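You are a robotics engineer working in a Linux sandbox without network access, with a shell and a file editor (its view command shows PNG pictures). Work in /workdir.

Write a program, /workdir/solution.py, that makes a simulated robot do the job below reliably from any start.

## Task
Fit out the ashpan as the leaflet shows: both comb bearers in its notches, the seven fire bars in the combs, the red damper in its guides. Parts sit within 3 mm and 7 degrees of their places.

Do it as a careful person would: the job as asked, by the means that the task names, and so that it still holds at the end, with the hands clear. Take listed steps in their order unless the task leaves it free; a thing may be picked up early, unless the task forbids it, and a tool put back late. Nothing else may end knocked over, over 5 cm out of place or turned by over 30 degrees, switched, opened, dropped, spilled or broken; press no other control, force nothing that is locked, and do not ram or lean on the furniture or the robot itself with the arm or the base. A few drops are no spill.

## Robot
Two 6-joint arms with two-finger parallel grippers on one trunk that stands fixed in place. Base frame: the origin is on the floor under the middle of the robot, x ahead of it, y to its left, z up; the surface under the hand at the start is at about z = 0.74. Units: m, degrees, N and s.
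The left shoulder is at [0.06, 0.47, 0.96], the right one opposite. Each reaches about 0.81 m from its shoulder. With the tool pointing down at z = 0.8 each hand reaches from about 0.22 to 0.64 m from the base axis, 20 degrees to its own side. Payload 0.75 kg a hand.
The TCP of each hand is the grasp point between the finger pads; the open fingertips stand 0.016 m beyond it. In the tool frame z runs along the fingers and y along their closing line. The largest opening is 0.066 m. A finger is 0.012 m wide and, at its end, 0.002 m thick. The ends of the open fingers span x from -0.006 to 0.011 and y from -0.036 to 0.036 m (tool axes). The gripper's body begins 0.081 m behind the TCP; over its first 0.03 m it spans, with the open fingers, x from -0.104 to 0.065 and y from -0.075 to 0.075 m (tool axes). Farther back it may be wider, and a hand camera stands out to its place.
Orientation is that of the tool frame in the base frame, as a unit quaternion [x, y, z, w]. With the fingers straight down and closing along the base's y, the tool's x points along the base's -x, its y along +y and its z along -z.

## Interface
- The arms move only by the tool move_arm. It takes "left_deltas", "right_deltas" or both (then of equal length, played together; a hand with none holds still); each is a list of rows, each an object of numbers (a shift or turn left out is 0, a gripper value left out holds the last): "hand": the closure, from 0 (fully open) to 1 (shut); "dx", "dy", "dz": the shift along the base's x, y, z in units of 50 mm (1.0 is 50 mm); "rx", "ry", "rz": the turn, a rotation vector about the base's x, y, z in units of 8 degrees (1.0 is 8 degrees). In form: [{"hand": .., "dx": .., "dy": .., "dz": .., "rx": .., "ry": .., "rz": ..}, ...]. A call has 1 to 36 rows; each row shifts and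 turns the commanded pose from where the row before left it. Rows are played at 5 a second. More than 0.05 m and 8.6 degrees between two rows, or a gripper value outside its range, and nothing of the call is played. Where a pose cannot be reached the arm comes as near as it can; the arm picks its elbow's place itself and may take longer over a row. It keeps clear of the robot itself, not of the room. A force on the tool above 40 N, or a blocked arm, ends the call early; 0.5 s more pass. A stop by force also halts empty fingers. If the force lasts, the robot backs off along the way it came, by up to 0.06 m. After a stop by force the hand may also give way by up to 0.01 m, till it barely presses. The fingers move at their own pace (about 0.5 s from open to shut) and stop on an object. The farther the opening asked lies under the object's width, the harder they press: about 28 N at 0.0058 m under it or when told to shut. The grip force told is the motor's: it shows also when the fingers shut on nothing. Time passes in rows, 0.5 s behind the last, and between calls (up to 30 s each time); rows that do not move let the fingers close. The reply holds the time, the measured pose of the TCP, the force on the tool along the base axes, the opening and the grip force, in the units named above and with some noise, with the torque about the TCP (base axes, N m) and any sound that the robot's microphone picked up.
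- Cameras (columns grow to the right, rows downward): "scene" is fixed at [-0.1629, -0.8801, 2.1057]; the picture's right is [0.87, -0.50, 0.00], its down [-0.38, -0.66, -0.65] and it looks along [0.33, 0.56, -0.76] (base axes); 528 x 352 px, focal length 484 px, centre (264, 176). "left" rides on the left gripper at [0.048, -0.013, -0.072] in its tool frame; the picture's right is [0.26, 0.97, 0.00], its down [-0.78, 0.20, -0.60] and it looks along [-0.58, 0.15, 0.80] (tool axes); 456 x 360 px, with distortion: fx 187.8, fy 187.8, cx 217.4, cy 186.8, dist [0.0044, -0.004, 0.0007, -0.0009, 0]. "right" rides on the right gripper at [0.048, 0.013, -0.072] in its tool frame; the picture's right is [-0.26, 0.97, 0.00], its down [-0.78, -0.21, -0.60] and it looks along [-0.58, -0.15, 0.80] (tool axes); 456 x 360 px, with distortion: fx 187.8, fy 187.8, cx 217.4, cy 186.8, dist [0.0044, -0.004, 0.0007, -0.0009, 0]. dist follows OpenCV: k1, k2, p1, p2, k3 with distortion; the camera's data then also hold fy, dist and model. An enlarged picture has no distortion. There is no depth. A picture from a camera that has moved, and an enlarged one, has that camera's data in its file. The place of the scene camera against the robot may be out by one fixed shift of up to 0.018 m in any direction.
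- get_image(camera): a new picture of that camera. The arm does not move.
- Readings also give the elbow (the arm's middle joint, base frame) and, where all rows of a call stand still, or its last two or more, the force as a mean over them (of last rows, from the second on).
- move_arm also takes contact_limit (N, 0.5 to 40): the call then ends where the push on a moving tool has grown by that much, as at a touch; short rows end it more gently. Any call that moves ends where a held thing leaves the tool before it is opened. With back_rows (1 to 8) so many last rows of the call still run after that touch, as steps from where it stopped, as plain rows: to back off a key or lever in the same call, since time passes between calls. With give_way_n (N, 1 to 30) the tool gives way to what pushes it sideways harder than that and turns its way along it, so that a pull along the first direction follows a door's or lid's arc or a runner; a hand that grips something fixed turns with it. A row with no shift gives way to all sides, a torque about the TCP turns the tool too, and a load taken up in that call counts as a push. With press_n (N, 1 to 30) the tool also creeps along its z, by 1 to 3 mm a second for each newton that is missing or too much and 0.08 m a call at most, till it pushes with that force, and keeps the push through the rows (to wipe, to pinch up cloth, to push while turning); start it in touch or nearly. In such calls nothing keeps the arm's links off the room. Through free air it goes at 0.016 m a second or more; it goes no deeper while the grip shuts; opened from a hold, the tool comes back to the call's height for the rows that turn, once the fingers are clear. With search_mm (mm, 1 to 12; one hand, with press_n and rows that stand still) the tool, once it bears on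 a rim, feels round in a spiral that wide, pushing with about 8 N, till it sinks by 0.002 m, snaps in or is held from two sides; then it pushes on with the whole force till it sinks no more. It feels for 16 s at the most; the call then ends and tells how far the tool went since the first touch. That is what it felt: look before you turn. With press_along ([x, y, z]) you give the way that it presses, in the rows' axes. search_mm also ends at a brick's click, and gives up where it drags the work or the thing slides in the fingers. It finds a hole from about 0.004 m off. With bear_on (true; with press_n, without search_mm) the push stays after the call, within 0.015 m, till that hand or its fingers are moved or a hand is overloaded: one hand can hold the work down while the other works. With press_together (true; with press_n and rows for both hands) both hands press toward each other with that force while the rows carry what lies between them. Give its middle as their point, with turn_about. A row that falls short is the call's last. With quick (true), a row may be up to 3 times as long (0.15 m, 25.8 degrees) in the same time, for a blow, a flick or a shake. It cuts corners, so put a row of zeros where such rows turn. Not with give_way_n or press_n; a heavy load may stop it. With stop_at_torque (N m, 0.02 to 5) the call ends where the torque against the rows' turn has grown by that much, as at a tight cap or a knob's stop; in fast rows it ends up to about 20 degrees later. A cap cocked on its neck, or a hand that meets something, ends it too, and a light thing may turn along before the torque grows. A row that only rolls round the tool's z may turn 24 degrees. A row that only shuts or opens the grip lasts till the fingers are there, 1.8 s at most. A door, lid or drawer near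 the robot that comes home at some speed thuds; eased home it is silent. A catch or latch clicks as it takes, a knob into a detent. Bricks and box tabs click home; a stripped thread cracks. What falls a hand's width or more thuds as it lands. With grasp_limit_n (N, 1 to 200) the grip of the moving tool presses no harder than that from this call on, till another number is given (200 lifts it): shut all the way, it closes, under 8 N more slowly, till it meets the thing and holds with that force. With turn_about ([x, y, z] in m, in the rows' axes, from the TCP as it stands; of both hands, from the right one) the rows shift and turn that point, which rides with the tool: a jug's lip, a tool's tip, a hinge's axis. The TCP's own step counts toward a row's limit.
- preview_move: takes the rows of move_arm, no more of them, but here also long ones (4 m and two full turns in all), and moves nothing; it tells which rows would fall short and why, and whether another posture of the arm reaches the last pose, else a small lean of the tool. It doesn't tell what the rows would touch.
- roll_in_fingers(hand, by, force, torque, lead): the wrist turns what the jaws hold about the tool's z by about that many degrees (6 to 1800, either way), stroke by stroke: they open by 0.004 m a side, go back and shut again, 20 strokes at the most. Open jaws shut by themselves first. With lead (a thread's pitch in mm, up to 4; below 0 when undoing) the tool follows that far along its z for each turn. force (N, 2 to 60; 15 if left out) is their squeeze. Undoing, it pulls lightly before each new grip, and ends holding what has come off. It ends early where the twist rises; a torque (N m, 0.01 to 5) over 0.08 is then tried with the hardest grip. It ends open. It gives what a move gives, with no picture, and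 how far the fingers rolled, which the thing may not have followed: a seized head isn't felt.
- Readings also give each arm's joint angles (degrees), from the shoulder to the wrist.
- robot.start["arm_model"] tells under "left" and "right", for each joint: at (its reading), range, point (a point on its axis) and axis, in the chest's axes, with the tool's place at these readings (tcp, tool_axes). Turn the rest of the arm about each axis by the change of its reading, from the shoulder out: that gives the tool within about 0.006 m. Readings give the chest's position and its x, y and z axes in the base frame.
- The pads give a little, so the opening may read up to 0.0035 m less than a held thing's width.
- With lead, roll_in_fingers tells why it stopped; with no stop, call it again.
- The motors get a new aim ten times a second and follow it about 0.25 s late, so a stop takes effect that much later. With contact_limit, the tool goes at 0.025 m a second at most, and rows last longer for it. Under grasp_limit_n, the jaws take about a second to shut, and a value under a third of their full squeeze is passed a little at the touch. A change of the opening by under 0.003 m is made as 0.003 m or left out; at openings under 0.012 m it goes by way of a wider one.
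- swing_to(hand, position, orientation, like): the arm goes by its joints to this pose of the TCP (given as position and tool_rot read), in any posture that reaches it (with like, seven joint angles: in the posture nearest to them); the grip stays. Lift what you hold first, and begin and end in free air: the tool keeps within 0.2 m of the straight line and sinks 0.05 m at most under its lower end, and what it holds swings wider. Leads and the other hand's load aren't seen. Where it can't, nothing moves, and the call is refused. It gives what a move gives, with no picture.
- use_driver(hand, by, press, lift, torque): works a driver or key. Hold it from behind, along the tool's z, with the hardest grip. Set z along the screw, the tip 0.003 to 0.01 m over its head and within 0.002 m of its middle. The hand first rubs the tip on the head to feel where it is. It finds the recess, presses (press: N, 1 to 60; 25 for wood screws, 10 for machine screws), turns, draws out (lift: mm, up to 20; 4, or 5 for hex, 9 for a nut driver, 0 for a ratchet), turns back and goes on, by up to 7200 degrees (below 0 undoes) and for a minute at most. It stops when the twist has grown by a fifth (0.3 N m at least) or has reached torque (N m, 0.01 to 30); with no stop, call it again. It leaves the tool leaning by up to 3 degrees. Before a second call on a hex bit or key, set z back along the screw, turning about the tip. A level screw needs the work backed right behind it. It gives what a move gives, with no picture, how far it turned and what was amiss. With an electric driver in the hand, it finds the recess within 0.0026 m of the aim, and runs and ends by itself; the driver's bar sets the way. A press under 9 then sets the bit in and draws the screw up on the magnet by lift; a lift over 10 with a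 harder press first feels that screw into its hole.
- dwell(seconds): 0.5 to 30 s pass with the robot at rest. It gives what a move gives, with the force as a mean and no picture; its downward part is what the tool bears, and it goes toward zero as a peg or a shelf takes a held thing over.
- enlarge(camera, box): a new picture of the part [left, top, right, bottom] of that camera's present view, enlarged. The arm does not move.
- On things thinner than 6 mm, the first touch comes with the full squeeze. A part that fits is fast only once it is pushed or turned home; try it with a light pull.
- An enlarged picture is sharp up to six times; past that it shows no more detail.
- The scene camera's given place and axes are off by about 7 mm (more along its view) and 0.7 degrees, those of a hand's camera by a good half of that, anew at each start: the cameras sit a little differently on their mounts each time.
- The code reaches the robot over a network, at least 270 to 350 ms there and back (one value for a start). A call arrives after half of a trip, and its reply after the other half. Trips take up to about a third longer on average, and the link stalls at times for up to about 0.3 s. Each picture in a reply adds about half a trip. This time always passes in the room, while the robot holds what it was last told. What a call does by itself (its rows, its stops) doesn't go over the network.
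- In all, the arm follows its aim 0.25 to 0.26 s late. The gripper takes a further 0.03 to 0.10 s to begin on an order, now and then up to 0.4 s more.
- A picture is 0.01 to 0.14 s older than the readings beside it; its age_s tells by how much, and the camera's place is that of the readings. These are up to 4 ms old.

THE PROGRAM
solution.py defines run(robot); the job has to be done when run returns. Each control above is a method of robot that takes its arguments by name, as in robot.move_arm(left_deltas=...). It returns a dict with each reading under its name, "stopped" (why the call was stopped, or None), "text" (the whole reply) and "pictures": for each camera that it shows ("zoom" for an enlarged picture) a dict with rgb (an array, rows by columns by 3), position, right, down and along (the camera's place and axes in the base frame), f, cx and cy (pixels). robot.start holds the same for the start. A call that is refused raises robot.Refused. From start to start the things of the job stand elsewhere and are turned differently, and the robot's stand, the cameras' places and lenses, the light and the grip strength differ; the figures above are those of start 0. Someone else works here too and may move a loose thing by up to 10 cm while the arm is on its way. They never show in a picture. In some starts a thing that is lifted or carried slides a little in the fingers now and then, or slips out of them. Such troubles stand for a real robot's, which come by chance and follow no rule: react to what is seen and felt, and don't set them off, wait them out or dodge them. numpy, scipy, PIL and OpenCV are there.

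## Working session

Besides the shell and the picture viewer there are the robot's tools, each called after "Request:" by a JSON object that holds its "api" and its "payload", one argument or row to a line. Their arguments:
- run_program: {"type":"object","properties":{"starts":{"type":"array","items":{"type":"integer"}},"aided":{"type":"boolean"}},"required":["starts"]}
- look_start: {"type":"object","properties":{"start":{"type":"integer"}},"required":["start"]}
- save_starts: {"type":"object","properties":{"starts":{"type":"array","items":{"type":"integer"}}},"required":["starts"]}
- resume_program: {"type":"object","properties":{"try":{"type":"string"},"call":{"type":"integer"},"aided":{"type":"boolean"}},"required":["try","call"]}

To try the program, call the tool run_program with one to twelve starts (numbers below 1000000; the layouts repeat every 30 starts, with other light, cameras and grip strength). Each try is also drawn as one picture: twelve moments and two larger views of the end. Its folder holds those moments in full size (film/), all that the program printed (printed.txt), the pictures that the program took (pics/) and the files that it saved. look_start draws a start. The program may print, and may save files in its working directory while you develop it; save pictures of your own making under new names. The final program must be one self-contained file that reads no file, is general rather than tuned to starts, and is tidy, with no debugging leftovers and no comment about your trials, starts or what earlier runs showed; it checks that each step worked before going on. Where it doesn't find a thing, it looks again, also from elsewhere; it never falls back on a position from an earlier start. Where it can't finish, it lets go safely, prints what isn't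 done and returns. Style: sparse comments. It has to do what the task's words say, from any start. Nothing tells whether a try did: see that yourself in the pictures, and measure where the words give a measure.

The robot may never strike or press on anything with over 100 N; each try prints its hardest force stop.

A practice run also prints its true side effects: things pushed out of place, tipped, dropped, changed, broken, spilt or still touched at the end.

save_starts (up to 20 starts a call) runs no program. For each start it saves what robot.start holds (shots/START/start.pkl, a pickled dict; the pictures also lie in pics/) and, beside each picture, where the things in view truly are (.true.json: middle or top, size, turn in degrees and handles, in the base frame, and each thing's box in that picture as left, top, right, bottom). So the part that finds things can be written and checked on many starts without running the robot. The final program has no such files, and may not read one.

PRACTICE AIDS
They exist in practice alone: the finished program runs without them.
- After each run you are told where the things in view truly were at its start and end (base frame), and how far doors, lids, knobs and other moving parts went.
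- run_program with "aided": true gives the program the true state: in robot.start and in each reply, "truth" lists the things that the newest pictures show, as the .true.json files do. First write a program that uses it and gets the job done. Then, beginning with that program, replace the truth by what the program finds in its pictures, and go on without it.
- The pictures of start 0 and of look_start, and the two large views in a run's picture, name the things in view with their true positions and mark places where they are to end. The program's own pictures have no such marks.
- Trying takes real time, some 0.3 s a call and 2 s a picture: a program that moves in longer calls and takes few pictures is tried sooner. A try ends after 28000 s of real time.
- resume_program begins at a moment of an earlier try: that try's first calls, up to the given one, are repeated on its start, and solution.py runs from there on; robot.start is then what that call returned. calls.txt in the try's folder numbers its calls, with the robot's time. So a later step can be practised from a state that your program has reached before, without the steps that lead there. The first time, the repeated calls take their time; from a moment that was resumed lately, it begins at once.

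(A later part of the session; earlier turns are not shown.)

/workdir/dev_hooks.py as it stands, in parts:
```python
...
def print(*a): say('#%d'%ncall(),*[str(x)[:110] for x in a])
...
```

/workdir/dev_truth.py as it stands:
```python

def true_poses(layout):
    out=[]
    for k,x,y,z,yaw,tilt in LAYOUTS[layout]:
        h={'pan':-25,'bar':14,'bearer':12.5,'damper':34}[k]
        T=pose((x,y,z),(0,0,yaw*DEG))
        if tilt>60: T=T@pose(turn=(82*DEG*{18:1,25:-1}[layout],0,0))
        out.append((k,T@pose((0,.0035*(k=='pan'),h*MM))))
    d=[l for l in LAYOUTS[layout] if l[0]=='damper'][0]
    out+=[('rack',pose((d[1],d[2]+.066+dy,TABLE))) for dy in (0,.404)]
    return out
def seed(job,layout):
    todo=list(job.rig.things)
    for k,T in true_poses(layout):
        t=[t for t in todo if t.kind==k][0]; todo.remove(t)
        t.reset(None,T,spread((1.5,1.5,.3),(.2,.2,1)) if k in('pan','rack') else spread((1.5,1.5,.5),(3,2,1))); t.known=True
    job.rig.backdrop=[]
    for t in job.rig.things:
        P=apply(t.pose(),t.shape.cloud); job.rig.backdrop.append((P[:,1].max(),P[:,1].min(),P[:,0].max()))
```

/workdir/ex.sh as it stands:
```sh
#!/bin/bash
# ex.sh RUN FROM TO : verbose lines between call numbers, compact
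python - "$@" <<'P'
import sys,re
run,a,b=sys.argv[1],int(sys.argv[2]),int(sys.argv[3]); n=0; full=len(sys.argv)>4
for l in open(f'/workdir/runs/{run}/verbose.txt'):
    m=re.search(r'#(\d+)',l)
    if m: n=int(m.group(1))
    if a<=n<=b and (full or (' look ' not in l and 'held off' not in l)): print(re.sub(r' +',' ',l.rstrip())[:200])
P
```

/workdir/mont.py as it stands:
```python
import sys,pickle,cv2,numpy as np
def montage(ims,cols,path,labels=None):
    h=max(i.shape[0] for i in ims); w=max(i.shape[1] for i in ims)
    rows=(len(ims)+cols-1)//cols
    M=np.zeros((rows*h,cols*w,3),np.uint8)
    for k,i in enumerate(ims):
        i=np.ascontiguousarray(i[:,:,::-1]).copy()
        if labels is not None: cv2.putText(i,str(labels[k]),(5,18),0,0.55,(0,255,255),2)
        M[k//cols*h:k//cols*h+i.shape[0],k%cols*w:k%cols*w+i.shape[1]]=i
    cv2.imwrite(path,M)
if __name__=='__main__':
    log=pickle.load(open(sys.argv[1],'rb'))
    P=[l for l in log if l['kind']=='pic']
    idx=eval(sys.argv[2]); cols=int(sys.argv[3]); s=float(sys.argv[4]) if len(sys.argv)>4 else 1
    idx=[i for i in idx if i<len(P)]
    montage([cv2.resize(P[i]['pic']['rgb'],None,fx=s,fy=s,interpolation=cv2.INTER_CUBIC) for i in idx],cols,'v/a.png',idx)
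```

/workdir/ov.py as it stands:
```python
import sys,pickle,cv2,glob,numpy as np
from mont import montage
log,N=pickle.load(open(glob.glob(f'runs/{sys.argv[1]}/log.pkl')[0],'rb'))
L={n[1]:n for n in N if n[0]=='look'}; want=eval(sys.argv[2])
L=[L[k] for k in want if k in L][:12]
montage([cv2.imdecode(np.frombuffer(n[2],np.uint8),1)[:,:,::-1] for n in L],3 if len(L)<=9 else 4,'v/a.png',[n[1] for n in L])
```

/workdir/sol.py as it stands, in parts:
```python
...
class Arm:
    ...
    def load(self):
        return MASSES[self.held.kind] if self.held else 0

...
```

View /workdir/v/b.png

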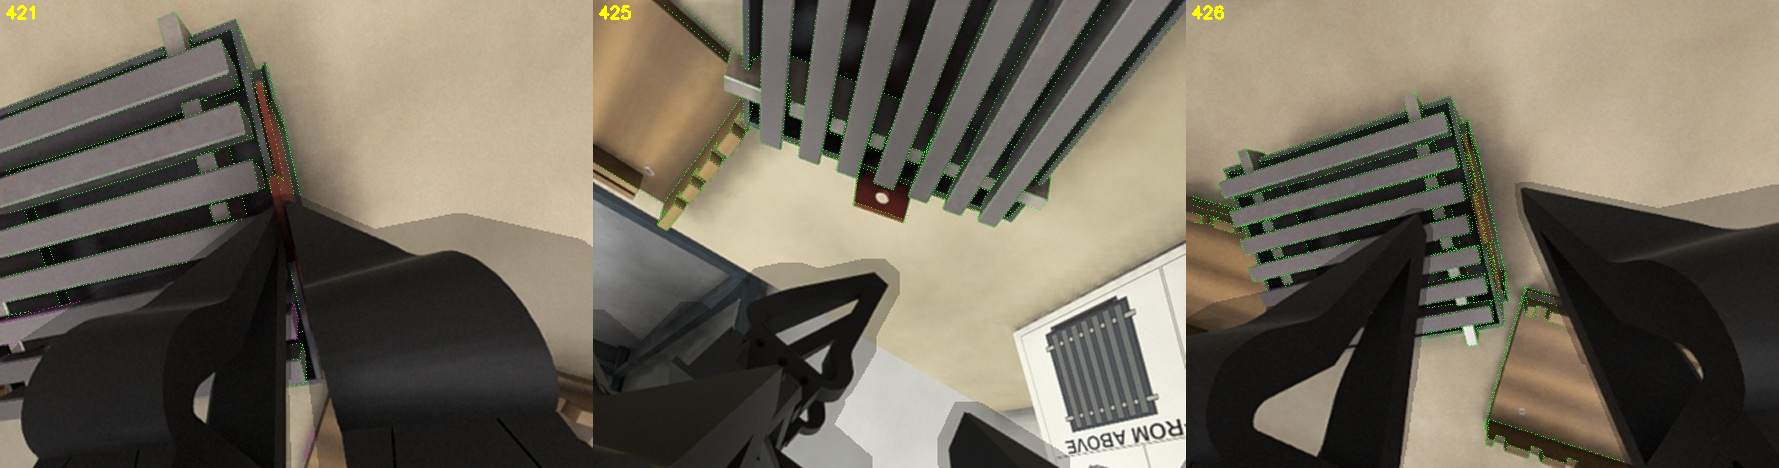

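```bash
cd /workdir && ./ex.sh 022_start25 283 490 | cut -c1-190
```

```text
 #283 reach l z 126.6 miss [ 0.79 -0.68 0.16] F [-0.1 -0.2 -1.2] gap 17.4
 #284 gap l 40.0 -> 40.3 0.0 t 510.6
 SEATED fire bar 6 [-0.95 -0.47 0.29 -1.24 0.01 -0.05] doubt [0.24 0.17 0.2 0.85 0.19 0.14]
!! DRAG #286 bar5 right [ 378. -121. 744.] [-83. -0. 1.] at [-60. -4. -13.] by [-48. 2. 0.]
 #288 gap r 30.0 -> 30.4 0.1 t 526.2
 #291 gap r 0.0 -> 0.0 15.3 t 531.8
 #292 reach r z 33.8 miss [0.96 1.12 0.65] F [-0.6 1.2 1.5] gap 0.0
 #293 reach r z 14.8 miss [ 1.8 2.17 10.21] F [-3.7 -5.9 20.4] gap 0.0
 #294 reach r z 14.8 miss [12.05 2.59 9.9 ] F [5. 0.8 7.8] gap 0.0
 #295 reach r z 14.8 miss [18.27 3.13 9.35] F [ 7. -0.1 14. ] gap 0.0
 #296 reach r z 14.8 miss [17.22 1.39 8.35] F [ 6.3 -0.3 12.2] gap 0.0
 #297 reach r z 23.2 miss [-0.75 -2.65 -4.74] F [-0.4 -0.5 -2.2] gap 0.0
 #298 reach r z 78.4 miss [ 0.07 0.12 -1.29] F [ 0.3 0. -2.7] gap 0.0
BACK_OFF #298 left
BACK_OFF #298 right
 #300 gap l 66.0 -> 66.1 0.1 t 552.6
 #311 gap r 66.0 -> 65.8 0.0 t 573.8
 review pan0:0.82 rac1:0.66 rac2:0.67 bea3:0.67 bea4:0.52 bar6:0.81 bar7:0.90 bar8:0.79 bar9:0.80 bar10:0.81 bar11:0.80 dam12:0.52
 adopt 1500 bar5 [ 359. -116. 744.] [ 82. 0. 179.]
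 review bar5:0.82
 searched; missing [] cpu 104 mem 478
 stock bar5 [ 359. -116. 744.] [ 82. 0. 179.]
!! DRAG #320 bar5 right [ 359. -116. 744.] [ 82. 0. 179.] at [ 20. 5. -13.] by [-32. 2. 0.]
 #321 gap r 30.0 -> 29.9 0.0 t 600.7
 #324 gap r 0.0 -> 0.0 17.7 t 608.7
 #325 reach r z 35.9 miss [-1.33 0.09 0.17] F [-1.1 -0.1 0.6] gap 0.0
 #326 reach r z 16.9 miss [1.14 1.31 7.97] F [-5.2 -7. 18.7] gap 0.0
 #327 reach r z 16.9 miss [14.07 -0.52 8. ] F [4.9 0.9 6.3] gap 0.0
 #328 reach r z 16.9 miss [20.99 -1.42 7.88] F [ 7.4 -2.8 11.7] gap 0.0
 #329 reach r z 16.9 miss [12.18 0.69 7.93] F [4.1 0.1 7.3] gap 0.0
 #330 reach r z 24.8 miss [-0.21 0.96 0.42] F [-0.4 -1.5 2. ] gap 0.0
 #331 reach r z 85.3 miss [1.37 1.95 0.15] F [ 0.5 1.3 -1.9] gap 0.0
BACK_OFF #331 left
BACK_OFF #331 right
 #343 gap r 66.0 -> 65.8 0.1 t 649.1
 review pan0:0.82 rac1:0.66 rac2:0.66 bea3:0.66 bea4:0.51 bar6:0.80 bar7:0.91 bar8:0.80 bar9:0.78 bar10:0.81 bar11:0.79 dam12:0.54
 adopt 1500 bar5 [ 343. -115. 744.] [ 82. 0. 175.]
 review bar5:0.82
 searched; missing [] cpu 118 mem 478
 stock bar5 [ 343. -115. 744.] [ 83. 0. 175.]
TAKE #352 bar5 right r-82 o24 l-28 gap 34 [ 343. -115. 744.] [ 83. 0. 175.]
 #353 gap r 34.0 -> 33.9 0.0 t 672.2
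 #356 reach r z 40.5 miss [0.97 1.71 1.99] F [0.2 0.9 1.2] gap 33.9
 #357 reach r z 40.5 miss [0.77 1.57 1.1 ] F [ 0.2 1. -0.1] gap 33.9
 #358 reach r z 40.5 miss [0.49 0.7 1.01] F [ 0.4 1.9 -1.3] gap 33.9
 #359 reach r z 20.5 miss [-0.01 -0.93 -0.73] F [ 0.1 -0.2 1.5] gap 33.9
 #360 gap r 0.0 -> 26.7 22.0 t 684.5
 #361 reach r z 79.8 miss [-1.27 -1.16 -5.72] F [-0.1 -0.7 -5.2] gap 26.7
 swing found [np.float64(0.76)]
 held [-2.19 -0.87 -1.57 7.9 37.13 -0.57] doubt [0.45 0.26 0.99 0.48 0.68 0.17]
PASS_ON #362 right
 held [-2.19 -0.87 -1.57 7.9 37.13 -0.57] doubt [1.29 1.73 1.03 0.69 0.76 1.99]
TAKE #364 bar5 left r0 o0 l15 gap 24 [335. -7. 922.] [ 41. -0. 150.]
 #365 gap l 30.0 -> 29.9 0.1 t 693.1
!! #367 Looking again: a bar is not where it was expected
BACK_OFF #367 left
BACK_OFF #367 right
 #369 gap l 66.0 -> 66.1 0.1 t 705.4
 review pan0:0.13 rac1:0.47 rac2:0.66 bea3:0.20 bea4:0.13 bar5:nan bar6:0.23 bar7:0.23 bar8:0.19 bar9:0.15 bar10:0.21 bar11:0.20 dam12:0.58
 adopt 1500 pan0 [428. 18. 765.] [ 0. 0. 89.]
 review pan0:0.63
 adopt 800 bar6 [423. -23. 789.] [ -0. 0. 178.]
 adopt 800 bar7 [425. -44. 788.] [ -0. 0. 179.]
 review bar6:0.80 bar7:0.82
 searched; missing ['bearer', 'bearer', 'bar', 'bar', 'bar', 'bar'] cpu 131 mem 478
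 review pan0:0.61 rac1:0.62 rac2:0.62 bar5:0.26 bar6:0.74 bar7:0.79 dam12:0.53
 adopt 1500 bar8 [424. -2. 788.] [ -0. 0. 178.]
 adopt 1500 bar9 [425. 19. 788.] [ -0. 0. 179.]
 adopt 1500 bar10 [425. 40. 788.] [ -1. -0. 178.]
 adopt 1500 bea3 [360. 21. 784.] [-0. -0. 90.]
 adopt 1500 bar11 [426. 62. 788.] [ -1. 0. 179.]
 review bar8:0.79 bar9:0.78 bar10:0.82 bea3:0.66 bar11:0.83
 adopt 800 bea4 [490. 18. 782.] [-0. -0. 90.]
 review bea4:0.61
 searched; missing [] cpu 167 mem 478
 stock
PASS_ON #431 right
 held [-2.19 -0.87 -1.57 7.9 37.13 -0.57] doubt [4.62 4.91 2.29 6.14 2.19 4.23]
TAKE #434 bar5 left r0 o0 l15 gap 24 [333. -7. 921.] [ 40. -0. 150.]
 #435 gap l 30.0 -> 29.9 0.0 t 848.8
!! #437 Looking again: a bar is not where it was expected
BACK_OFF #437 left
BACK_OFF #437 right
 #439 gap l 66.0 -> 66.1 0.2 t 860.1
 review pan0:0.75 rac1:0.62 rac2:0.61 bea3:0.64 bea4:0.60 bar5:nan bar6:0.77 bar7:0.85 bar8:0.88 bar9:0.89 bar10:0.92 bar11:0.82 dam12:0.54
 searched; missing [] cpu 169 mem 478
 stock bar5 [ 316. -123. 883.] [ 73. -45. -162.]
PASS_ON #455 right
!! #456 Looking again: a move was stopped: stopped in row 13 (right hand): the held thing left the tool; the commanded pose is now th
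BACK_OFF #456 right
BACK_OFF #456 left
 #469 gap r 66.0 -> 65.8 0.0 t 917.1
 review pan0:0.84 rac1:0.66 rac2:0.59 bea3:0.70 bea4:0.53 bar6:0.90 bar7:0.85 bar8:0.89 bar9:0.87 bar10:0.84 bar11:0.82 dam12:0.50
 adopt 1500 bar5 [273. -42. 744.] [-82. 0. 106.]
 review bar5:0.75
 searched; missing [] cpu 177 mem 478
 stock pan0 [428. 20. 765.] [-0. -0. 89.] bar5 [272. -42. 745.] [-82. -0. 106.]
TAKE #478 bar5 right r82 o14 l0 gap 39 [272. -42. 745.] [-82. -0. 106.]
 #479 gap r 39.0 -> 38.9 0.0 t 938.5
 #482 reach r z 36.1 miss [1.11 0.24 0.92] F [-1.9 -2.9 1.3] gap 38.9
 #483 reach r z 16.1 miss [1.56 0.06 1.27] F [0.5 0.1 5.3] gap 38.9
 #484 reach r z 16.1 miss [ 1.5 -0.01 1.42] F [-1.3 -2.4 3.6] gap 38.9
 #485 reach r z 16.1 miss [1.54 0.15 1.42] F [1.9 0.8 3.5] gap 38.9
 #486 gap r 0.0 -> 27.5 22.1 t 949.4
!! #487 Looking again: a move was stopped: stopped in row 7 (right hand): the held thing left the tool; the commanded pose is now the
BACK_OFF #487 left
BACK_OFF #487 right
!! #489 Not done: fire bar 7, damper
FINAL comb bearer 1 [-0.85 -0.66 0.4 -1.96 -0.04 0.15]
FINAL comb bearer 2 [ 1.06 -0.24 0.72 -0.99 0.02 0.32]
FINAL fire bar 1 [-1.32 0.33 0.23 -0.56 0.11 -0.85]
FINAL fire bar 2 [ 0.1 0.1 0.85 -0.81 0.57 -0.74]
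FINAL fire bar 3 [-0.38 0.62 0.3 0.76 0.11 -0.89]
FINAL fire bar 4 [-0.15 0.32 0.4 -0.31 0.06 -0.87]
FINAL fire bar 5 [ 0.19 0.42 0.41 -0.11 -0.01 -0.87]
FINAL fire bar 6 [-0.63 1.51 0.56 5.66 0.16 -0.94]
FINAL fire bar 7 [-0.63 22.51 0.56 5.66 0.16 -0.94]
FINAL damper [ 301.62 -114.82 5.45 -0.85 0.67 -89.6 ]
cpu 177 mem 478
```

```bash
cd /workdir && python ov.py 022_start25 "[290,323,355,362,363,367,371,433,437,481]"; python - <<'P'
import pickle,numpy as np
log,N=pickle.load(open('/workdir/runs/022_start25/log.pkl','rb'))
for i in list(range(359,370))+[455,456,486,487]:
    n,k,r=log[i]
    if n=='move_arm': print(i,list(k)[0],len(list(k.values())[0]),r['right_contact_force'],r['right_position'],r['right_finger_gap'],r['left_contact_force'],r['left_position'],r['stopped'],[l for l in r['text'].split('\n') if 'heard' in l])
P
ls runs/022_start25 runs/022_start25/film
```

```text
359 right_deltas 4 [0.1, -0.2, 1.5] [0.3108, -0.1149, 0.7573] 0.0339 [1.3, -1.0, 0.0] [0.3993, 0.4111, 1.0154] None []
360 right_deltas 1 [-0.4, -0.3, 2.8] [0.3107, -0.1151, 0.7573] 0.0267 [0.5, -0.2, -0.2] [0.3993, 0.4111, 1.0155] None []
361 right_deltas 7 [-0.1, -0.7, -5.2] [0.3084, -0.1152, 0.8111] 0.0267 [1.0, -0.2, 0.3] [0.3993, 0.4112, 1.0155] None []
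363 right_deltas 11 [-1.0, -5.6, -0.9] [0.3004, 0.0045, 0.9251] 0.0264 [0.6, 0.8, 0.7] [0.3994, 0.4113, 1.0156] None []
365 left_deltas 1 [-0.4, -4.5, -1.7] [0.3003, 0.0048, 0.9251] 0.0264 [-0.4, -0.1, 1.1] [0.3991, 0.4111, 1.0156] None []
366 left_deltas 13 [-0.2, -4.5, -1.7] [0.3001, 0.0054, 0.9249] 0.0264 [-4.7, 4.2, -0.6] [0.3613, 0.0479, 0.9849] None []
368 right_deltas 25 [0.3, 0.0, -5.2] [0.4006, -0.4107, 1.0135] 0.0264 [-3.4, 2.5, -1.3] [0.3616, 0.0475, 0.9852] None []
369 left_deltas 1 [-0.3, 1.1, -4.4] [0.4012, -0.4108, 1.0141] 0.0264 [0.4, -0.7, 0.3] [0.3616, 0.0475, 0.9852] None []
456 right_deltas 14 [0.3, 2.3, 0.3] [0.3029, 0.0035, 0.9277] 0.0 [1.4, 0.8, 0.8] [0.4016, 0.4102, 1.0129] stopped in row 13 (right hand): the held thing left the tool; the commanded pose is now the measured one []
486 right_deltas 1 [1.4, 0.9, 3.1] [0.2669, -0.0288, 0.7565] 0.0275 [-0.2, -1.2, -0.2] [0.4014, 0.4101, 1.0119] None []
487 right_deltas 7 [-0.3, -0.3, -1.8] [0.266, -0.0282, 0.816] 0.0 [0.3, -1.3, 0.0] [0.4014, 0.4101, 1.012] stopped in row 7 (right hand): the held thing left the tool; the commanded pose is now the measured one []
runs/022_start25:
calls.txt
film
film.png
log.pkl
pics
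printed.txt
solution.py
verbose.txt

runs/022_start25/film:
00_0s.png
01_28s.png
02_68s.png
03_101s.png
04_159s.png
05_231s.png
06_291s.png
07_407s.png
08_507s.png
09_633s.png
10_887s.png
11_957s.png
```

View /workdir/v/a.png

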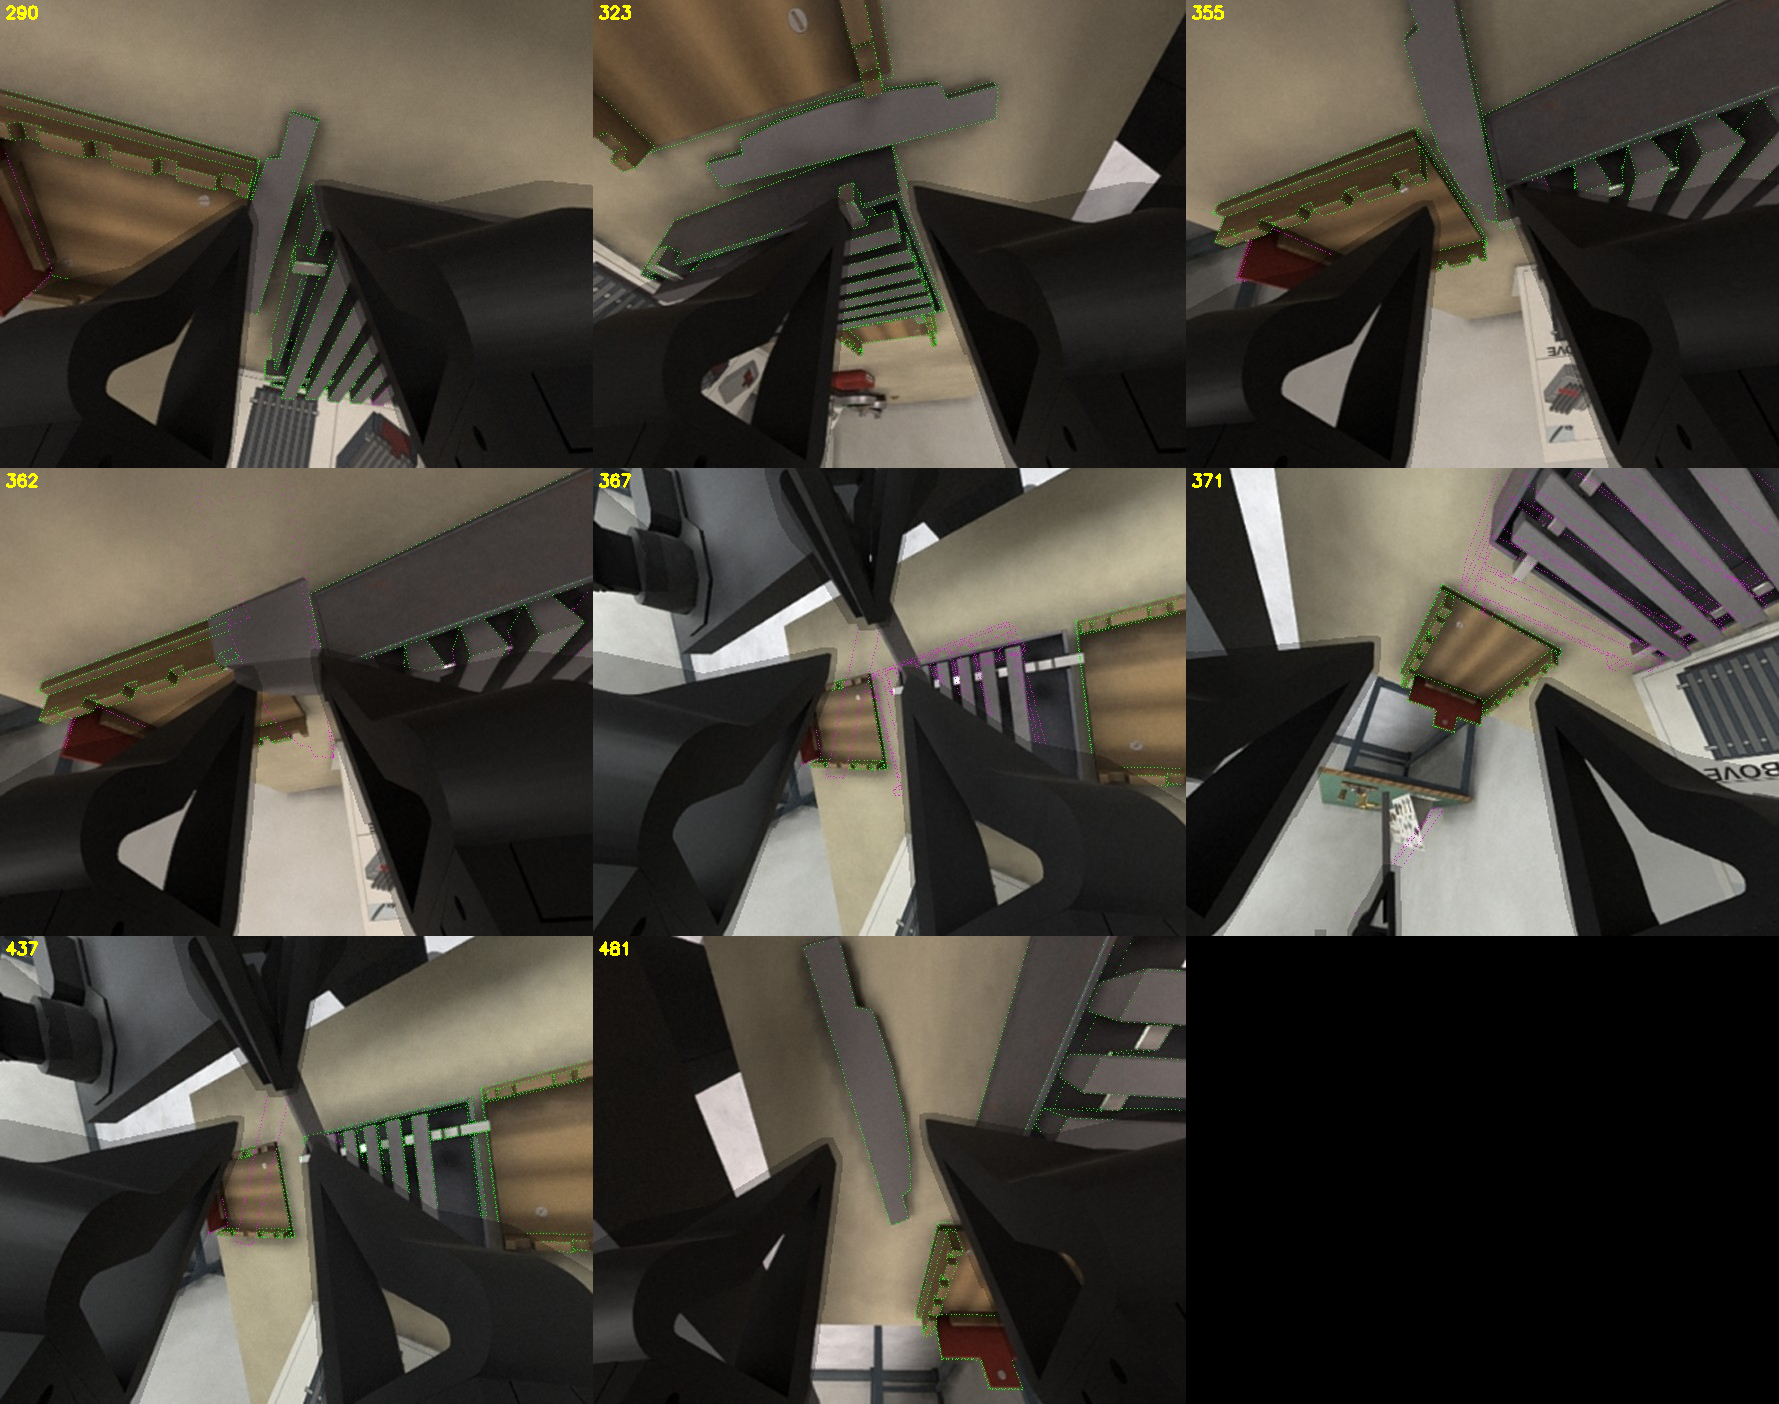

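```bash
cd /workdir && cat t_plan.py; cat layouts.py | head -40; ls shots | head -50
```

```text
from sol import *
from layouts import LAYOUTS
exec(open('dev_truth.py').read())
import pickle,time,sys
np.set_printoptions(precision=2,suppress=True,linewidth=200)
def gname(g):
    k,face,o,l,y=g.recipe; t=np.degrees(np.arcsin((invert(g.tilted(0).pinch)@g.pinch)[2,1]))
    return 'r%.0f%s o%.0f l%.0f'%(g.roll/DEG,"'"*face.cost,o,l)+(' t%.0f'%t if abs(t)>1 else '')
def make(L):
    class R: start=pickle.load(open(f'shots/{L}/start.pkl','rb'))
    job=Job(R); seed(job,L)
    for a in job.rig.arms: a.joints.q=HOME*a.mirror
    return job
if __name__=='__main__':
  for L in (eval(sys.argv[1])):
    job=make(L); t0=time.time(); out=[]; pl=job.planner
    p=pl.pull(job.scout.seats)
    if p:
        out.append('PULL %s %s sw%d %s %.0fs'%(p[0].side[0],gname(p[1]),p[1].recipe[1].swivel,(step_between(pl.pan.pose(),p[2])/spread(1,1))[[0,1,5]],time.time()-t0)); pl.pan.local=p[2]
    for seat in job.scout.seats:
        spare=[p for p in job.rig.known() if p.kind==seat.kind and not job.seated(p)]
        for part in pl.rank(spare,[s for s in job.open_seats() if s.kind==seat.kind]):
            plan=pl.pick(part,pl.puts(seat))
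            if plan: break
        if not plan:
            t1=time.time(); r=pl.rescue(part,pl.puts(seat))
            if r:
                out.append('DRAG %s at %s by %s %.0fs'%(r[0].side[0],apply(r[1],TIP)/MM,r[2]/MM,time.time()-t1)); part.local=pose(r[2])@part.local; plan=pl.pick(part,pl.puts(seat))
        if plan:
            arm,grip,gap=plan; s='%s %s g%.0f'%(arm.side[0],gname(grip),(gap-grip.width)/MM); grip=grip.tilted(0)
            while pl.put(arm,grip,seat)[1] is None:
                T=pl.depot(arm,grip,part,pl.puts(seat))
                if T is not None:
                    part.reset(None,T,np.zeros(6)); arm,grip,gap=pl.pick(part,pl.puts(seat)); s+=' -table(%.2f %.2f)-> %s %s'%(*T[:2,3],arm.side[0],gname(grip)); grip=grip.tilted(0); continue
                grip=pl.relay(arm,grip,part.kind,pl.puts(seat))[1]; arm=job.rig.other(arm); s+=' => '+gname(grip)
            out.append(s)
        else: out.append('FAIL %s picks %d puts %d'%(part.pose()[:2,3],len(pl.picks(part)),len(pl.puts(seat))))
        part.reset(job.scout.pan,seat.locals[0],np.zeros(6))
    print(L,'%.0fs'%(time.time()-t0),' | '.join(out).replace('r0 ','').replace(' g12',''),flush=True)
LAYOUTS=[[('pan', 0.384, 0.011, 0.765, -97.0, 0), ('bearer', 0.395, -0.207, 0.775, 0.0, 0), ('bearer', 0.395, -0.24, 0.775, 0.0, 0), ('bar', 0.395, 0.263, 0.764, 0.0, 0), ('bar', 0.395, 0.23, 0.764, 0.0, 0), ('bar', 0.395, 0.197, 0.764, 0.0, 0), ('bar', 0.31, 0.365, 0.754, 143.0, 2), ('bar', 0.395, 0.131, 0.764, 0.0, 0), ('bar', 0.395, -0.141, 0.764, 0.0, 0), ('bar', 0.395, -0.174, 0.764, 0.0, 0), ('damper', 0.395, -0.273, 0.782, 0.0, 0)], [('pan', 0.36, 0.028, 0.765, -83.0, 0), ('bearer', 0.345, -0.157, 0.775, 0.0, 0), ('bearer', 0.345, -0.19, 0.775, 0.0, 0), ('bar', 0.213, 0.371, 0.754, -74.0, 2), ('bar',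 0.345, 0.28, 0.764, 0.0, 0), ('bar', 0.345, 0.247, 0.764, 0.0, 0), ('bar', 0.345, 0.214, 0.764, 0.0, 0), ('bar', 0.345, 0.181, 0.764, 0.0, 0), ('bar', 0.345, -0.091, 0.764, 0.0, 0), ('bar', 0.345, -0.124, 0.764, 0.0, 0), ('damper', 0.345, -0.223, 0.782, 0.0, 0)], [('pan', 0.486, 0.003, 0.765, -84.0, 0), ('bearer', 0.495, -0.207, 0.775, 0.0, 0), ('bearer', 0.495, -0.24, 0.775, 0.0, 0), ('bar', 0.431, 0.372, 0.754, -44.0, 2), ('bar', 0.495, 0.23, 0.764, 0.0, 0), ('bar', 0.495, 0.197, 0.764, 0.0, 0), ('bar', 0.495, 0.164, 0.764, 0.0, 0), ('bar', 0.495, 0.131, 0.764, 0.0, 0), ('bar', 0.495, -0.141, 0.764, 0.0, 0), ('bar', 0.495, -0.174, 0.764, 0.0, 0), ('damper', 0.495, -0.273, 0.782, 0.0, 0)], [('pan', 0.474, 0.045, 0.765, -172.0, 0), ('bearer', 0.445, -0.157, 0.775, 0.0, 0), ('bearer', 0.445, -0.19, 0.775, 0.0, 0), ('bar', 0.501, 0.434, 0.754, -43.0, 2), ('bar', 0.445, 0.28, 0.764, 0.0, 0), ('bar', 0.445, 0.247, 0.764, 0.0, 0), ('bar', 0.445, 0.214, 0.764, 0.0, 0), ('bar', 0.445, 0.181, 0.764, 0.0, 0), ('bar', 0.445, -0.091, 0.764, 0.0, 0), ('bar', 0.445, -0.124, 0.764, 0.0, 0), ('damper', 0.445, -0.223, 0.782, 0.0, 0)], [('pan', 0.451, -0.061, 0.765, 5.0, 0), ('bearer', 0.445, -0.257, 0.775, 0.0, 0), ('bearer', 0.445, -0.29, 0.775, 0.0, 0), ('bar', 0.445, 0.213, 0.764, 0.0, 0), ('bar', 0.445, 0.18, 0.764, 0.0, 0), ('bar', 0.445, 0.147, 0.764, 0.0, 0), ('bar', 0.369, 0.304, 0.754, 33.0, 2), ('bar', 0.445, 0.081, 0.764, 0.0, 0), ('bar', 0.445, -0.191, 0.764, 0.0, 0), ('bar', 0.445, -0.224, 0.764, 0.0, 0), ('damper', 0.445, -0.323, 0.782, 0.0, 0)], [('pan', 0.345, 0.003, 0.765, -7.0, 0), ('bearer', 0.345, -0.207, 0.775, 0.0, 0), ('bearer', 0.345, -0.24, 0.775, 0.0, 0), ('bar', 0.351, 0.318, 0.754, 42.0, 2), ('bar', 0.345, 0.23, 0.764, 0.0, 0), ('bar', 0.345, 0.197, 0.764, 0.0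, 0), ('bar', 0.345, 0.164, 0.764, 0.0, 0), ('bar', 0.345, 0.131, 0.764, 0.0, 0), ('bar', 0.345, -0.141, 0.764, 0.0, 0), ('bar', 0.345, -0.174, 0.764, 0.0, 0), ('damper', 0.345, -0.273, 0.782, 0.0, 0)], [('pan', 0.433, 0.047, 0.765, -101.0, 0), ('bearer', 0.395, -0.157, 0.775, 0.0, 0), ('bearer', 0.395, -0.19, 0.775, 0.0, 0), ('bar', 0.448, 0.435, 0.754, 123.0, 2), ('bar', 0.395, 0.28, 0.764, 0.0, 0), ('bar', 0.395, 0.247, 0.764, 0.0, 0), ('bar', 0.395, 0.214, 0.764, 0.0, 0), ('bar', 0.395, 0.181, 0.764, 0.0, 0), ('bar', 0.395, -0.091, 0.764, 0.0, 0), ('bar', 0.395, -0.124, 0.764, 0.0, 0), ('damper', 0.395, -0.223, 0.782, 0.0, 0)], [('pan', 0.38, -0.011, 0.765, -171.0, 0), ('bearer', 0.395, -0.207, 0.775, 0.0, 0), ('bearer', 0.395, -0.24, 0.775, 0.0, 0), ('bar', 0.391, 0.298, 0.754, 179.0, 2), ('bar', 0.368, 0.368, 0.754, 30.0, 2), ('bar', 0.395, 0.197, 0.764, 0.0, 0), ('bar', 0.395, 0.164, 0.764, 0.0, 0), ('bar', 0.395, 0.131, 0.764, 0.0, 0), ('bar', 0.395, -0.141, 0.764, 0.0, 0), ('bar', 0.395, -0.174, 0.764, 0.0, 0), ('damper', 0.395, -0.273, 0.782, 0.0, 0)], [('pan', 0.556, 0.036, 0.765, 68.0, 0), ('bearer', 0.516, -0.25, 0.752, -5.0, 0), ('bearer', 0.445, -0.19, 0.775, 0.0, 0), ('bar', 0.445, 0.313, 0.764, 0.0, 0), ('bar', 0.639, 0.36, 0.754, 20.0, 2), ('bar', 0.445, 0.247, 0.764, 0.0, 0), ('bar', 0.445, 0.214, 0.764, 0.0, 0), ('bar', 0.445, 0.181, 0.764, 0.0, 0), ('bar', 0.326, 0.031, 0.754, -87.0, 2), ('bar', 0.445, -0.124, 0.764, 0.0, 0), ('damper', 0.445, -0.223, 0.782, 0.0, 0)], [('pan', 0.43, 0.041, 0.765, -102.0, 0), ('bearer', 0.422, -0.255, 0.752, -8.0, 0), ('bearer', 0.395, -0.19, 0.775, 0.0, 0), ('bar', 0.439, 0.411, 0.754, -21.0, 2), ('bar', 0.395, 0.28, 0.764, 0.0, 0), ('bar', 0.395, 0.247, 0.764, 0.0, 0), ('bar', 0.395, 0.214, 0.764, 0.0, 0), ('bar', 0.395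, 0.181, 0.764, 0.0, 0), ('bar', 0.395, -0.091, 0.764, 0.0, 0), ('bar', 0.395, -0.124, 0.764, 0.0, 0), ('damper', 0.395, -0.223, 0.782, 0.0, 0)], [('pan', 0.309, 0.053, 0.765, 5.0, 0), ('bearer', 0.345, -0.157, 0.775, 0.0, 0), ('bearer', 0.345, -0.19, 0.775, 0.0, 0), ('bar', 0.345, 0.313, 0.764, 0.0, 0), ('bar', 0.345, 0.28, 0.764, 0.0, 0), ('bar', 0.345, 0.247, 0.764, 0.0, 0), ('bar', 0.345, 0.214, 0.764, 0.0, 0), ('bar', 0.345, 0.181, 0.764, 0.0, 0), ('bar', 0.345, -0.091, 0.764, 0.0, 0), ('bar', 0.345, -0.124, 0.764, 0.0, 0), ('damper', 0.345, -0.223, 0.782, 0.0, 0)], [('pan', 0.501, 0.043, 0.765, -79.0, 0), ('bearer', 0.525, -0.252, 0.752, 175.0, 0), ('bearer', 0.445, -0.19, 0.775, 0.0, 0), ('bar', 0.445, 0.313, 0.764, 0.0, 0), ('bar', 0.445, 0.28, 0.764, 0.0, 0), ('bar', 0.385, 0.406, 0.754, 5.0, 2), ('bar', 0.445, 0.214, 0.764, 0.0, 0), ('bar', 0.445, 0.181, 0.764, 0.0, 0), ('bar', 0.445, -0.091, 0.764, 0.0, 0), ('bar', 0.445, -0.124, 0.764, 0.0, 0), ('damper', 0.445, -0.223, 0.782, 0.0, 0)], [('pan', 0.358, -0.007, 0.765, -80.0, 0), ('bearer', 0.395, -0.207, 0.775, 0.0, 0), ('bearer', 0.395, -0.24, 0.775, 0.0, 0), ('bar', 0.445, 0.338, 0.754, 113.0, 2), ('bar', 0.395, 0.23, 0.764, 0.0, 0), ('bar', 0.395, 0.197, 0.764, 0.0, 0), ('bar', 0.395, 0.164, 0.764, 0.0, 0), ('bar', 0.395, 0.131, 0.764, 0.0, 0), ('bar', 0.395, -0.141, 0.764, 0.0, 0), ('bar', 0.395, -0.174, 0.764, 0.0, 0), ('damper', 0.395, -0.273, 0.782, 0.0, 0)], [('pan', 0.489, -0.005, 0.765, 21.0, 0), ('bearer', 0.395, -0.207, 0.775, 0.0, 0), ('bearer', 0.395, -0.24, 0.775, 0.0, 0), ('bar', 0.461, 0.365, 0.754, -35.0, 2), ('bar', 0.395, 0.23, 0.764, 0.0, 0), ('bar', 0.395, 0.197, 0.764, 0.0, 0), ('bar', 0.395, 0.164, 0.764, 0.0, 0), ('bar', 0.395, 0.131, 0.764, 0.0, 0), ('bar', 0.395, -0.141, 0.764, 0.0,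 0), ('bar', 0.395, -0.174, 0.764, 0.0, 0), ('damper', 0.395, -0.273, 0.782, 0.0, 0)], [('pan', 0.458, 0.009, 0.765, 102.0, 0), ('bearer', 0.395, -0.207, 0.775, 0.0, 0), ('bearer', 0.403, -0.309, 0.752, 177.0, 0), ('bar', 0.395, 0.263, 0.764, 0.0, 0), ('bar', 0.536, 0.365, 0.754, -32.0, 2), ('bar', 0.395, 0.197, 0.764, 0.0, 0), ('bar', 0.395, 0.164, 0.764, 0.0, 0), ('bar', 0.395, 0.131, 0.764, 0.0, 0), ('bar', 0.395, -0.141, 0.764, 0.0, 0), ('bar', 0.395, -0.174, 0.764, 0.0, 0), ('damper', 0.395, -0.273, 0.782, 0.0, 0)], [('pan', 0.449, 0.082, 0.765, -116.0, 0), ('bearer', 0.345, -0.107, 0.775, 0.0, 0), ('bearer', 0.345, -0.14, 0.775, 0.0, 0), ('bar', 0.345, 0.363, 0.764, 0.0, 0), ('bar', 0.455, 0.437, 0.754, 20.0, 2), ('bar', 0.345, 0.297, 0.764, 0.0, 0), ('bar', 0.345, 0.264, 0.764, 0.0, 0), ('bar', 0.345, 0.231, 0.764, 0.0, 0), ('bar', 0.385, -0.208, 0.754, 2.0, 2), ('bar', 0.345, -0.074, 0.764, 0.0, 0), ('damper', 0.345, -0.173, 0.782, 0.0, 0)], [('pan', 0.385, -0.002, 0.765, -6.0, 0), ('bearer', 0.395, -0.207, 0.775, 0.0, 0), ('bearer', 0.395, -0.24, 0.775, 0.0, 0), ('bar', 0.395, 0.263, 0.764, 0.0, 0), ('bar', 0.395, 0.23, 0.764, 0.0, 0), ('bar', 0.395, 0.197, 0.764, 0.0, 0), ('bar', 0.395, 0.164, 0.764, 0.0, 0), ('bar', 0.476, 0.381, 0.754, 48.0, 2), ('bar', 0.395, -0.141, 0.764, 0.0, 0), ('bar', 0.434, -0.307, 0.754, 175.0, 2), ('damper', 0.395, -0.273, 0.782, 0.0, 0)], [('pan', 0.477, 0.013, 0.765, -83.0, 0), ('bearer', 0.471, -0.109, 0.752, -2.0, 0), ('bearer', 0.445, -0.24, 0.775, 0.0, 0), ('bar', 0.621, 0.288, 0.754, -136.0, 2), ('bar', 0.445, 0.23, 0.764, 0.0, 0), ('bar', 0.445, 0.197, 0.764, 0.0, 0), ('bar', 0.445, 0.164, 0.764, 0.0, 0), ('bar', 0.445, 0.131, 0.764, 0.0, 0), ('bar', 0.445, -0.141, 0.764, 0.0, 0), ('bar', 0.445, -0.174, 0.764, 0.0, 0), ('damper',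 0.445, -0.273, 0.782, 0.0, 0)], [('pan', 0.576, -0.008, 0.765, 5.0, 0), ('bearer', 0.445, -0.207, 0.775, 0.0, 0), ('bearer', 0.445, -0.24, 0.775, 0.0, 0), ('bar', 0.377, 0.294, 0.744, 179.0, 83), ('bar', 0.445, 0.23, 0.764, 0.0, 0), ('bar', 0.445, 0.197, 0.764, 0.0, 0), ('bar', 0.445, 0.164, 0.764, 0.0, 0), ('bar', 0.445, 0.131, 0.764, 0.0, 0), ('bar', 0.445, -0.141, 0.764, 0.0, 0), ('bar', 0.445, -0.174, 0.764, 0.0, 0), ('damper', 0.445, -0.273, 0.782, 0.0, 0)], [('pan', 0.431, 0.102, 0.765, -100.0, 0), ('bearer', 0.395, -0.107, 0.775, 0.0, 0), ('bearer', 0.395, -0.14, 0.775, 0.0, 0), ('bar', 0.395, 0.363, 0.764, 0.0, 0), ('bar', 0.395, 0.33, 0.764, 0.0, 0), ('bar', 0.461, 0.453, 0.754, 156.0, 2), ('bar', 0.395, 0.264, 0.764, 0.0, 0), ('bar', 0.395, 0.231, 0.764, 0.0, 0), ('bar', 0.395, -0.041, 0.764, 0.0, 0), ('bar', 0.395, -0.074, 0.764, 0.0, 0), ('damper', 0.395, -0.173, 0.782, 0.0, 0)], [('pan', 0.418, 0.038, 0.765, -73.0, 0), ('bearer', 0.445, -0.157, 0.775, 0.0, 0), ('bearer', 0.445, -0.19, 0.775, 0.0, 0), ('bar', 0.315, 0.35, 0.754, 79.0, 2), ('bar', 0.592, 0.361, 0.754, -2.0, 2), ('bar', 0.445, 0.247, 0.764, 0.0, 0), ('bar', 0.445, 0.214, 0.764, 0.0, 0), ('bar', 0.445, 0.181, 0.764, 0.0, 0), ('bar', 0.445, -0.091, 0.764, 0.0, 0), ('bar', 0.445, -0.124, 0.764, 0.0, 0), ('damper', 0.445, -0.223, 0.782, 0.0, 0)], [('pan', 0.454, 0.047, 0.765, -102.0, 0), ('bearer', 0.445, -0.157, 0.775, 0.0, 0), ('bearer', 0.457, -0.257, 0.752, -174.0, 0), ('bar', 0.357, 0.356, 0.754, -178.0, 2), ('bar', 0.445, 0.28, 0.764, 0.0, 0), ('bar', 0.445, 0.247, 0.764, 0.0, 0), ('bar', 0.445, 0.214, 0.764, 0.0, 0), ('bar', 0.445, 0.181, 0.764, 0.0, 0), ('bar', 0.445, -0.091, 0.764, 0.0, 0), ('bar', 0.445, -0.124, 0.764, 0.0, 0), ('damper', 0.445, -0.223, 0.782, 0.0, 0)], [('pan', 0.396, 0.068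, 0.765, -91.0, 0), ('bearer', 0.345, -0.157, 0.775, 0.0, 0), ('bearer', 0.345, -0.19, 0.775, 0.0, 0), ('bar', 0.366, 0.392, 0.754, 175.0, 2), ('bar', 0.345, 0.28, 0.764, 0.0, 0), ('bar', 0.345, 0.247, 0.764, 0.0, 0), ('bar', 0.345, 0.214, 0.764, 0.0, 0), ('bar', 0.345, 0.181, 0.764, 0.0, 0), ('bar', 0.345, -0.091, 0.764, 0.0, 0), ('bar', 0.345, -0.124, 0.764, 0.0, 0), ('damper', 0.345, -0.223, 0.782, 0.0, 0)], [('pan', 0.387, -0.008, 0.765, -77.0, 0), ('bearer', 0.395, -0.207, 0.775, 0.0, 0), ('bearer', 0.395, -0.24, 0.775, 0.0, 0), ('bar', 0.411, 0.387, 0.754, -59.0, 2), ('bar', 0.395, 0.23, 0.764, 0.0, 0), ('bar', 0.395, 0.197, 0.764, 0.0, 0), ('bar', 0.395, 0.164, 0.764, 0.0, 0), ('bar', 0.395, 0.131, 0.764, 0.0, 0), ('bar', 0.395, -0.141, 0.764, 0.0, 0), ('bar', 0.395, -0.174, 0.764, 0.0, 0), ('damper', 0.395, -0.273, 0.782, 0.0, 0)], [('pan', 0.394, 0.095, 0.765, 173.0, 0), ('bearer', 0.345, -0.107, 0.775, 0.0, 0), ('bearer', 0.36, -0.202, 0.752, -177.0, 0), ('bar', 0.418, 0.468, 0.754, -152.0, 2), ('bar', 0.345, 0.33, 0.764, 0.0, 0), ('bar', 0.345, 0.297, 0.764, 0.0, 0), ('bar', 0.345, 0.264, 0.764, 0.0, 0), ('bar', 0.345, 0.231, 0.764, 0.0, 0), ('bar', 0.345, -0.041, 0.764, 0.0, 0), ('bar', 0.345, -0.074, 0.764, 0.0, 0), ('damper', 0.345, -0.173, 0.782, 0.0, 0)], [('pan', 0.412, -0.001, 0.765, 96.0, 0), ('bearer', 0.395, -0.207, 0.775, 0.0, 0), ('bearer', 0.395, -0.24, 0.775, 0.0, 0), ('bar', 0.436, 0.368, 0.754, 173.0, 2), ('bar', 0.395, 0.23, 0.764, 0.0, 0), ('bar', 0.395, 0.197, 0.764, 0.0, 0), ('bar', 0.395, 0.164, 0.764, 0.0, 0), ('bar', 0.395, 0.131, 0.764, 0.0, 0), ('bar', 0.373, -0.113, 0.744, 1.0, 83), ('bar', 0.395, -0.174, 0.764, 0.0, 0), ('damper', 0.395, -0.273, 0.782, 0.0, 0)], [('pan', 0.414, -0.015, 0.765, -95.0, 0), ('bearer', 0.476, -0.309, 0.752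, -1.0, 0), ('bearer', 0.395, -0.24, 0.775, 0.0, 0), ('bar', 0.362, 0.369, 0.754, 25.0, 2), ('bar', 0.409, 0.299, 0.754, 2.0, 2), ('bar', 0.395, 0.197, 0.764, 0.0, 0), ('bar', 0.395, 0.164, 0.764, 0.0, 0), ('bar', 0.395, 0.131, 0.764, 0.0, 0), ('bar', 0.395, -0.141, 0.764, 0.0, 0), ('bar', 0.395, -0.174, 0.764, 0.0, 0), ('damper', 0.395, -0.273, 0.782, 0.0, 0)], [('pan', 0.494, -0.053, 0.765, 83.0, 0), ('bearer', 0.395, -0.257, 0.775, 0.0, 0), ('bearer', 0.395, -0.29, 0.775, 0.0, 0), ('bar', 0.366, 0.252, 0.754, -19.0, 2), ('bar', 0.395, 0.18, 0.764, 0.0, 0), ('bar', 0.395, 0.147, 0.764, 0.0, 0), ('bar', 0.395, 0.114, 0.764, 0.0, 0), ('bar', 0.395, 0.081, 0.764, 0.0, 0), ('bar', 0.395, -0.191, 0.764, 0.0, 0), ('bar', 0.354, -0.05, 0.754, -84.0, 2), ('damper', 0.395, -0.323, 0.782, 0.0, 0)], [('pan', 0.434, -0.023, 0.765, -90.0, 0), ('bearer', 0.456, -0.364, 0.752, 179.0, 0), ('bearer', 0.445, -0.29, 0.775, 0.0, 0), ('bar', 0.445, 0.213, 0.764, 0.0, 0), ('bar', 0.445, 0.18, 0.764, 0.0, 0), ('bar', 0.445, 0.147, 0.764, 0.0, 0), ('bar', 0.491, 0.29, 0.754, -4.0, 2), ('bar', 0.445, 0.081, 0.764, 0.0, 0), ('bar', 0.527, -0.141, 0.754, 10.0, 2), ('bar', 0.445, -0.224, 0.764, 0.0, 0), ('damper', 0.445, -0.323, 0.782, 0.0, 0)], [('pan', 0.438, 0.056, 0.765, -83.0, 0), ('bearer', 0.445, -0.157, 0.775, 0.0, 0), ('bearer', 0.445, -0.19, 0.775, 0.0, 0), ('bar', 0.432, 0.427, 0.754, 93.0, 2), ('bar', 0.445, 0.28, 0.764, 0.0, 0), ('bar', 0.445, 0.247, 0.764, 0.0, 0), ('bar', 0.445, 0.214, 0.764, 0.0, 0), ('bar', 0.445, 0.181, 0.764, 0.0, 0), ('bar', 0.445, -0.091, 0.764, 0.0, 0), ('bar', 0.445, -0.124, 0.764, 0.0, 0), ('damper', 0.445, -0.223, 0.782, 0.0, 0)]]
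0
1
10
11
12
13
14
15
16
17
18
19
2
20
21
22
23
24
25
26
27
28
29
3
4
5
6
7
8
9
```

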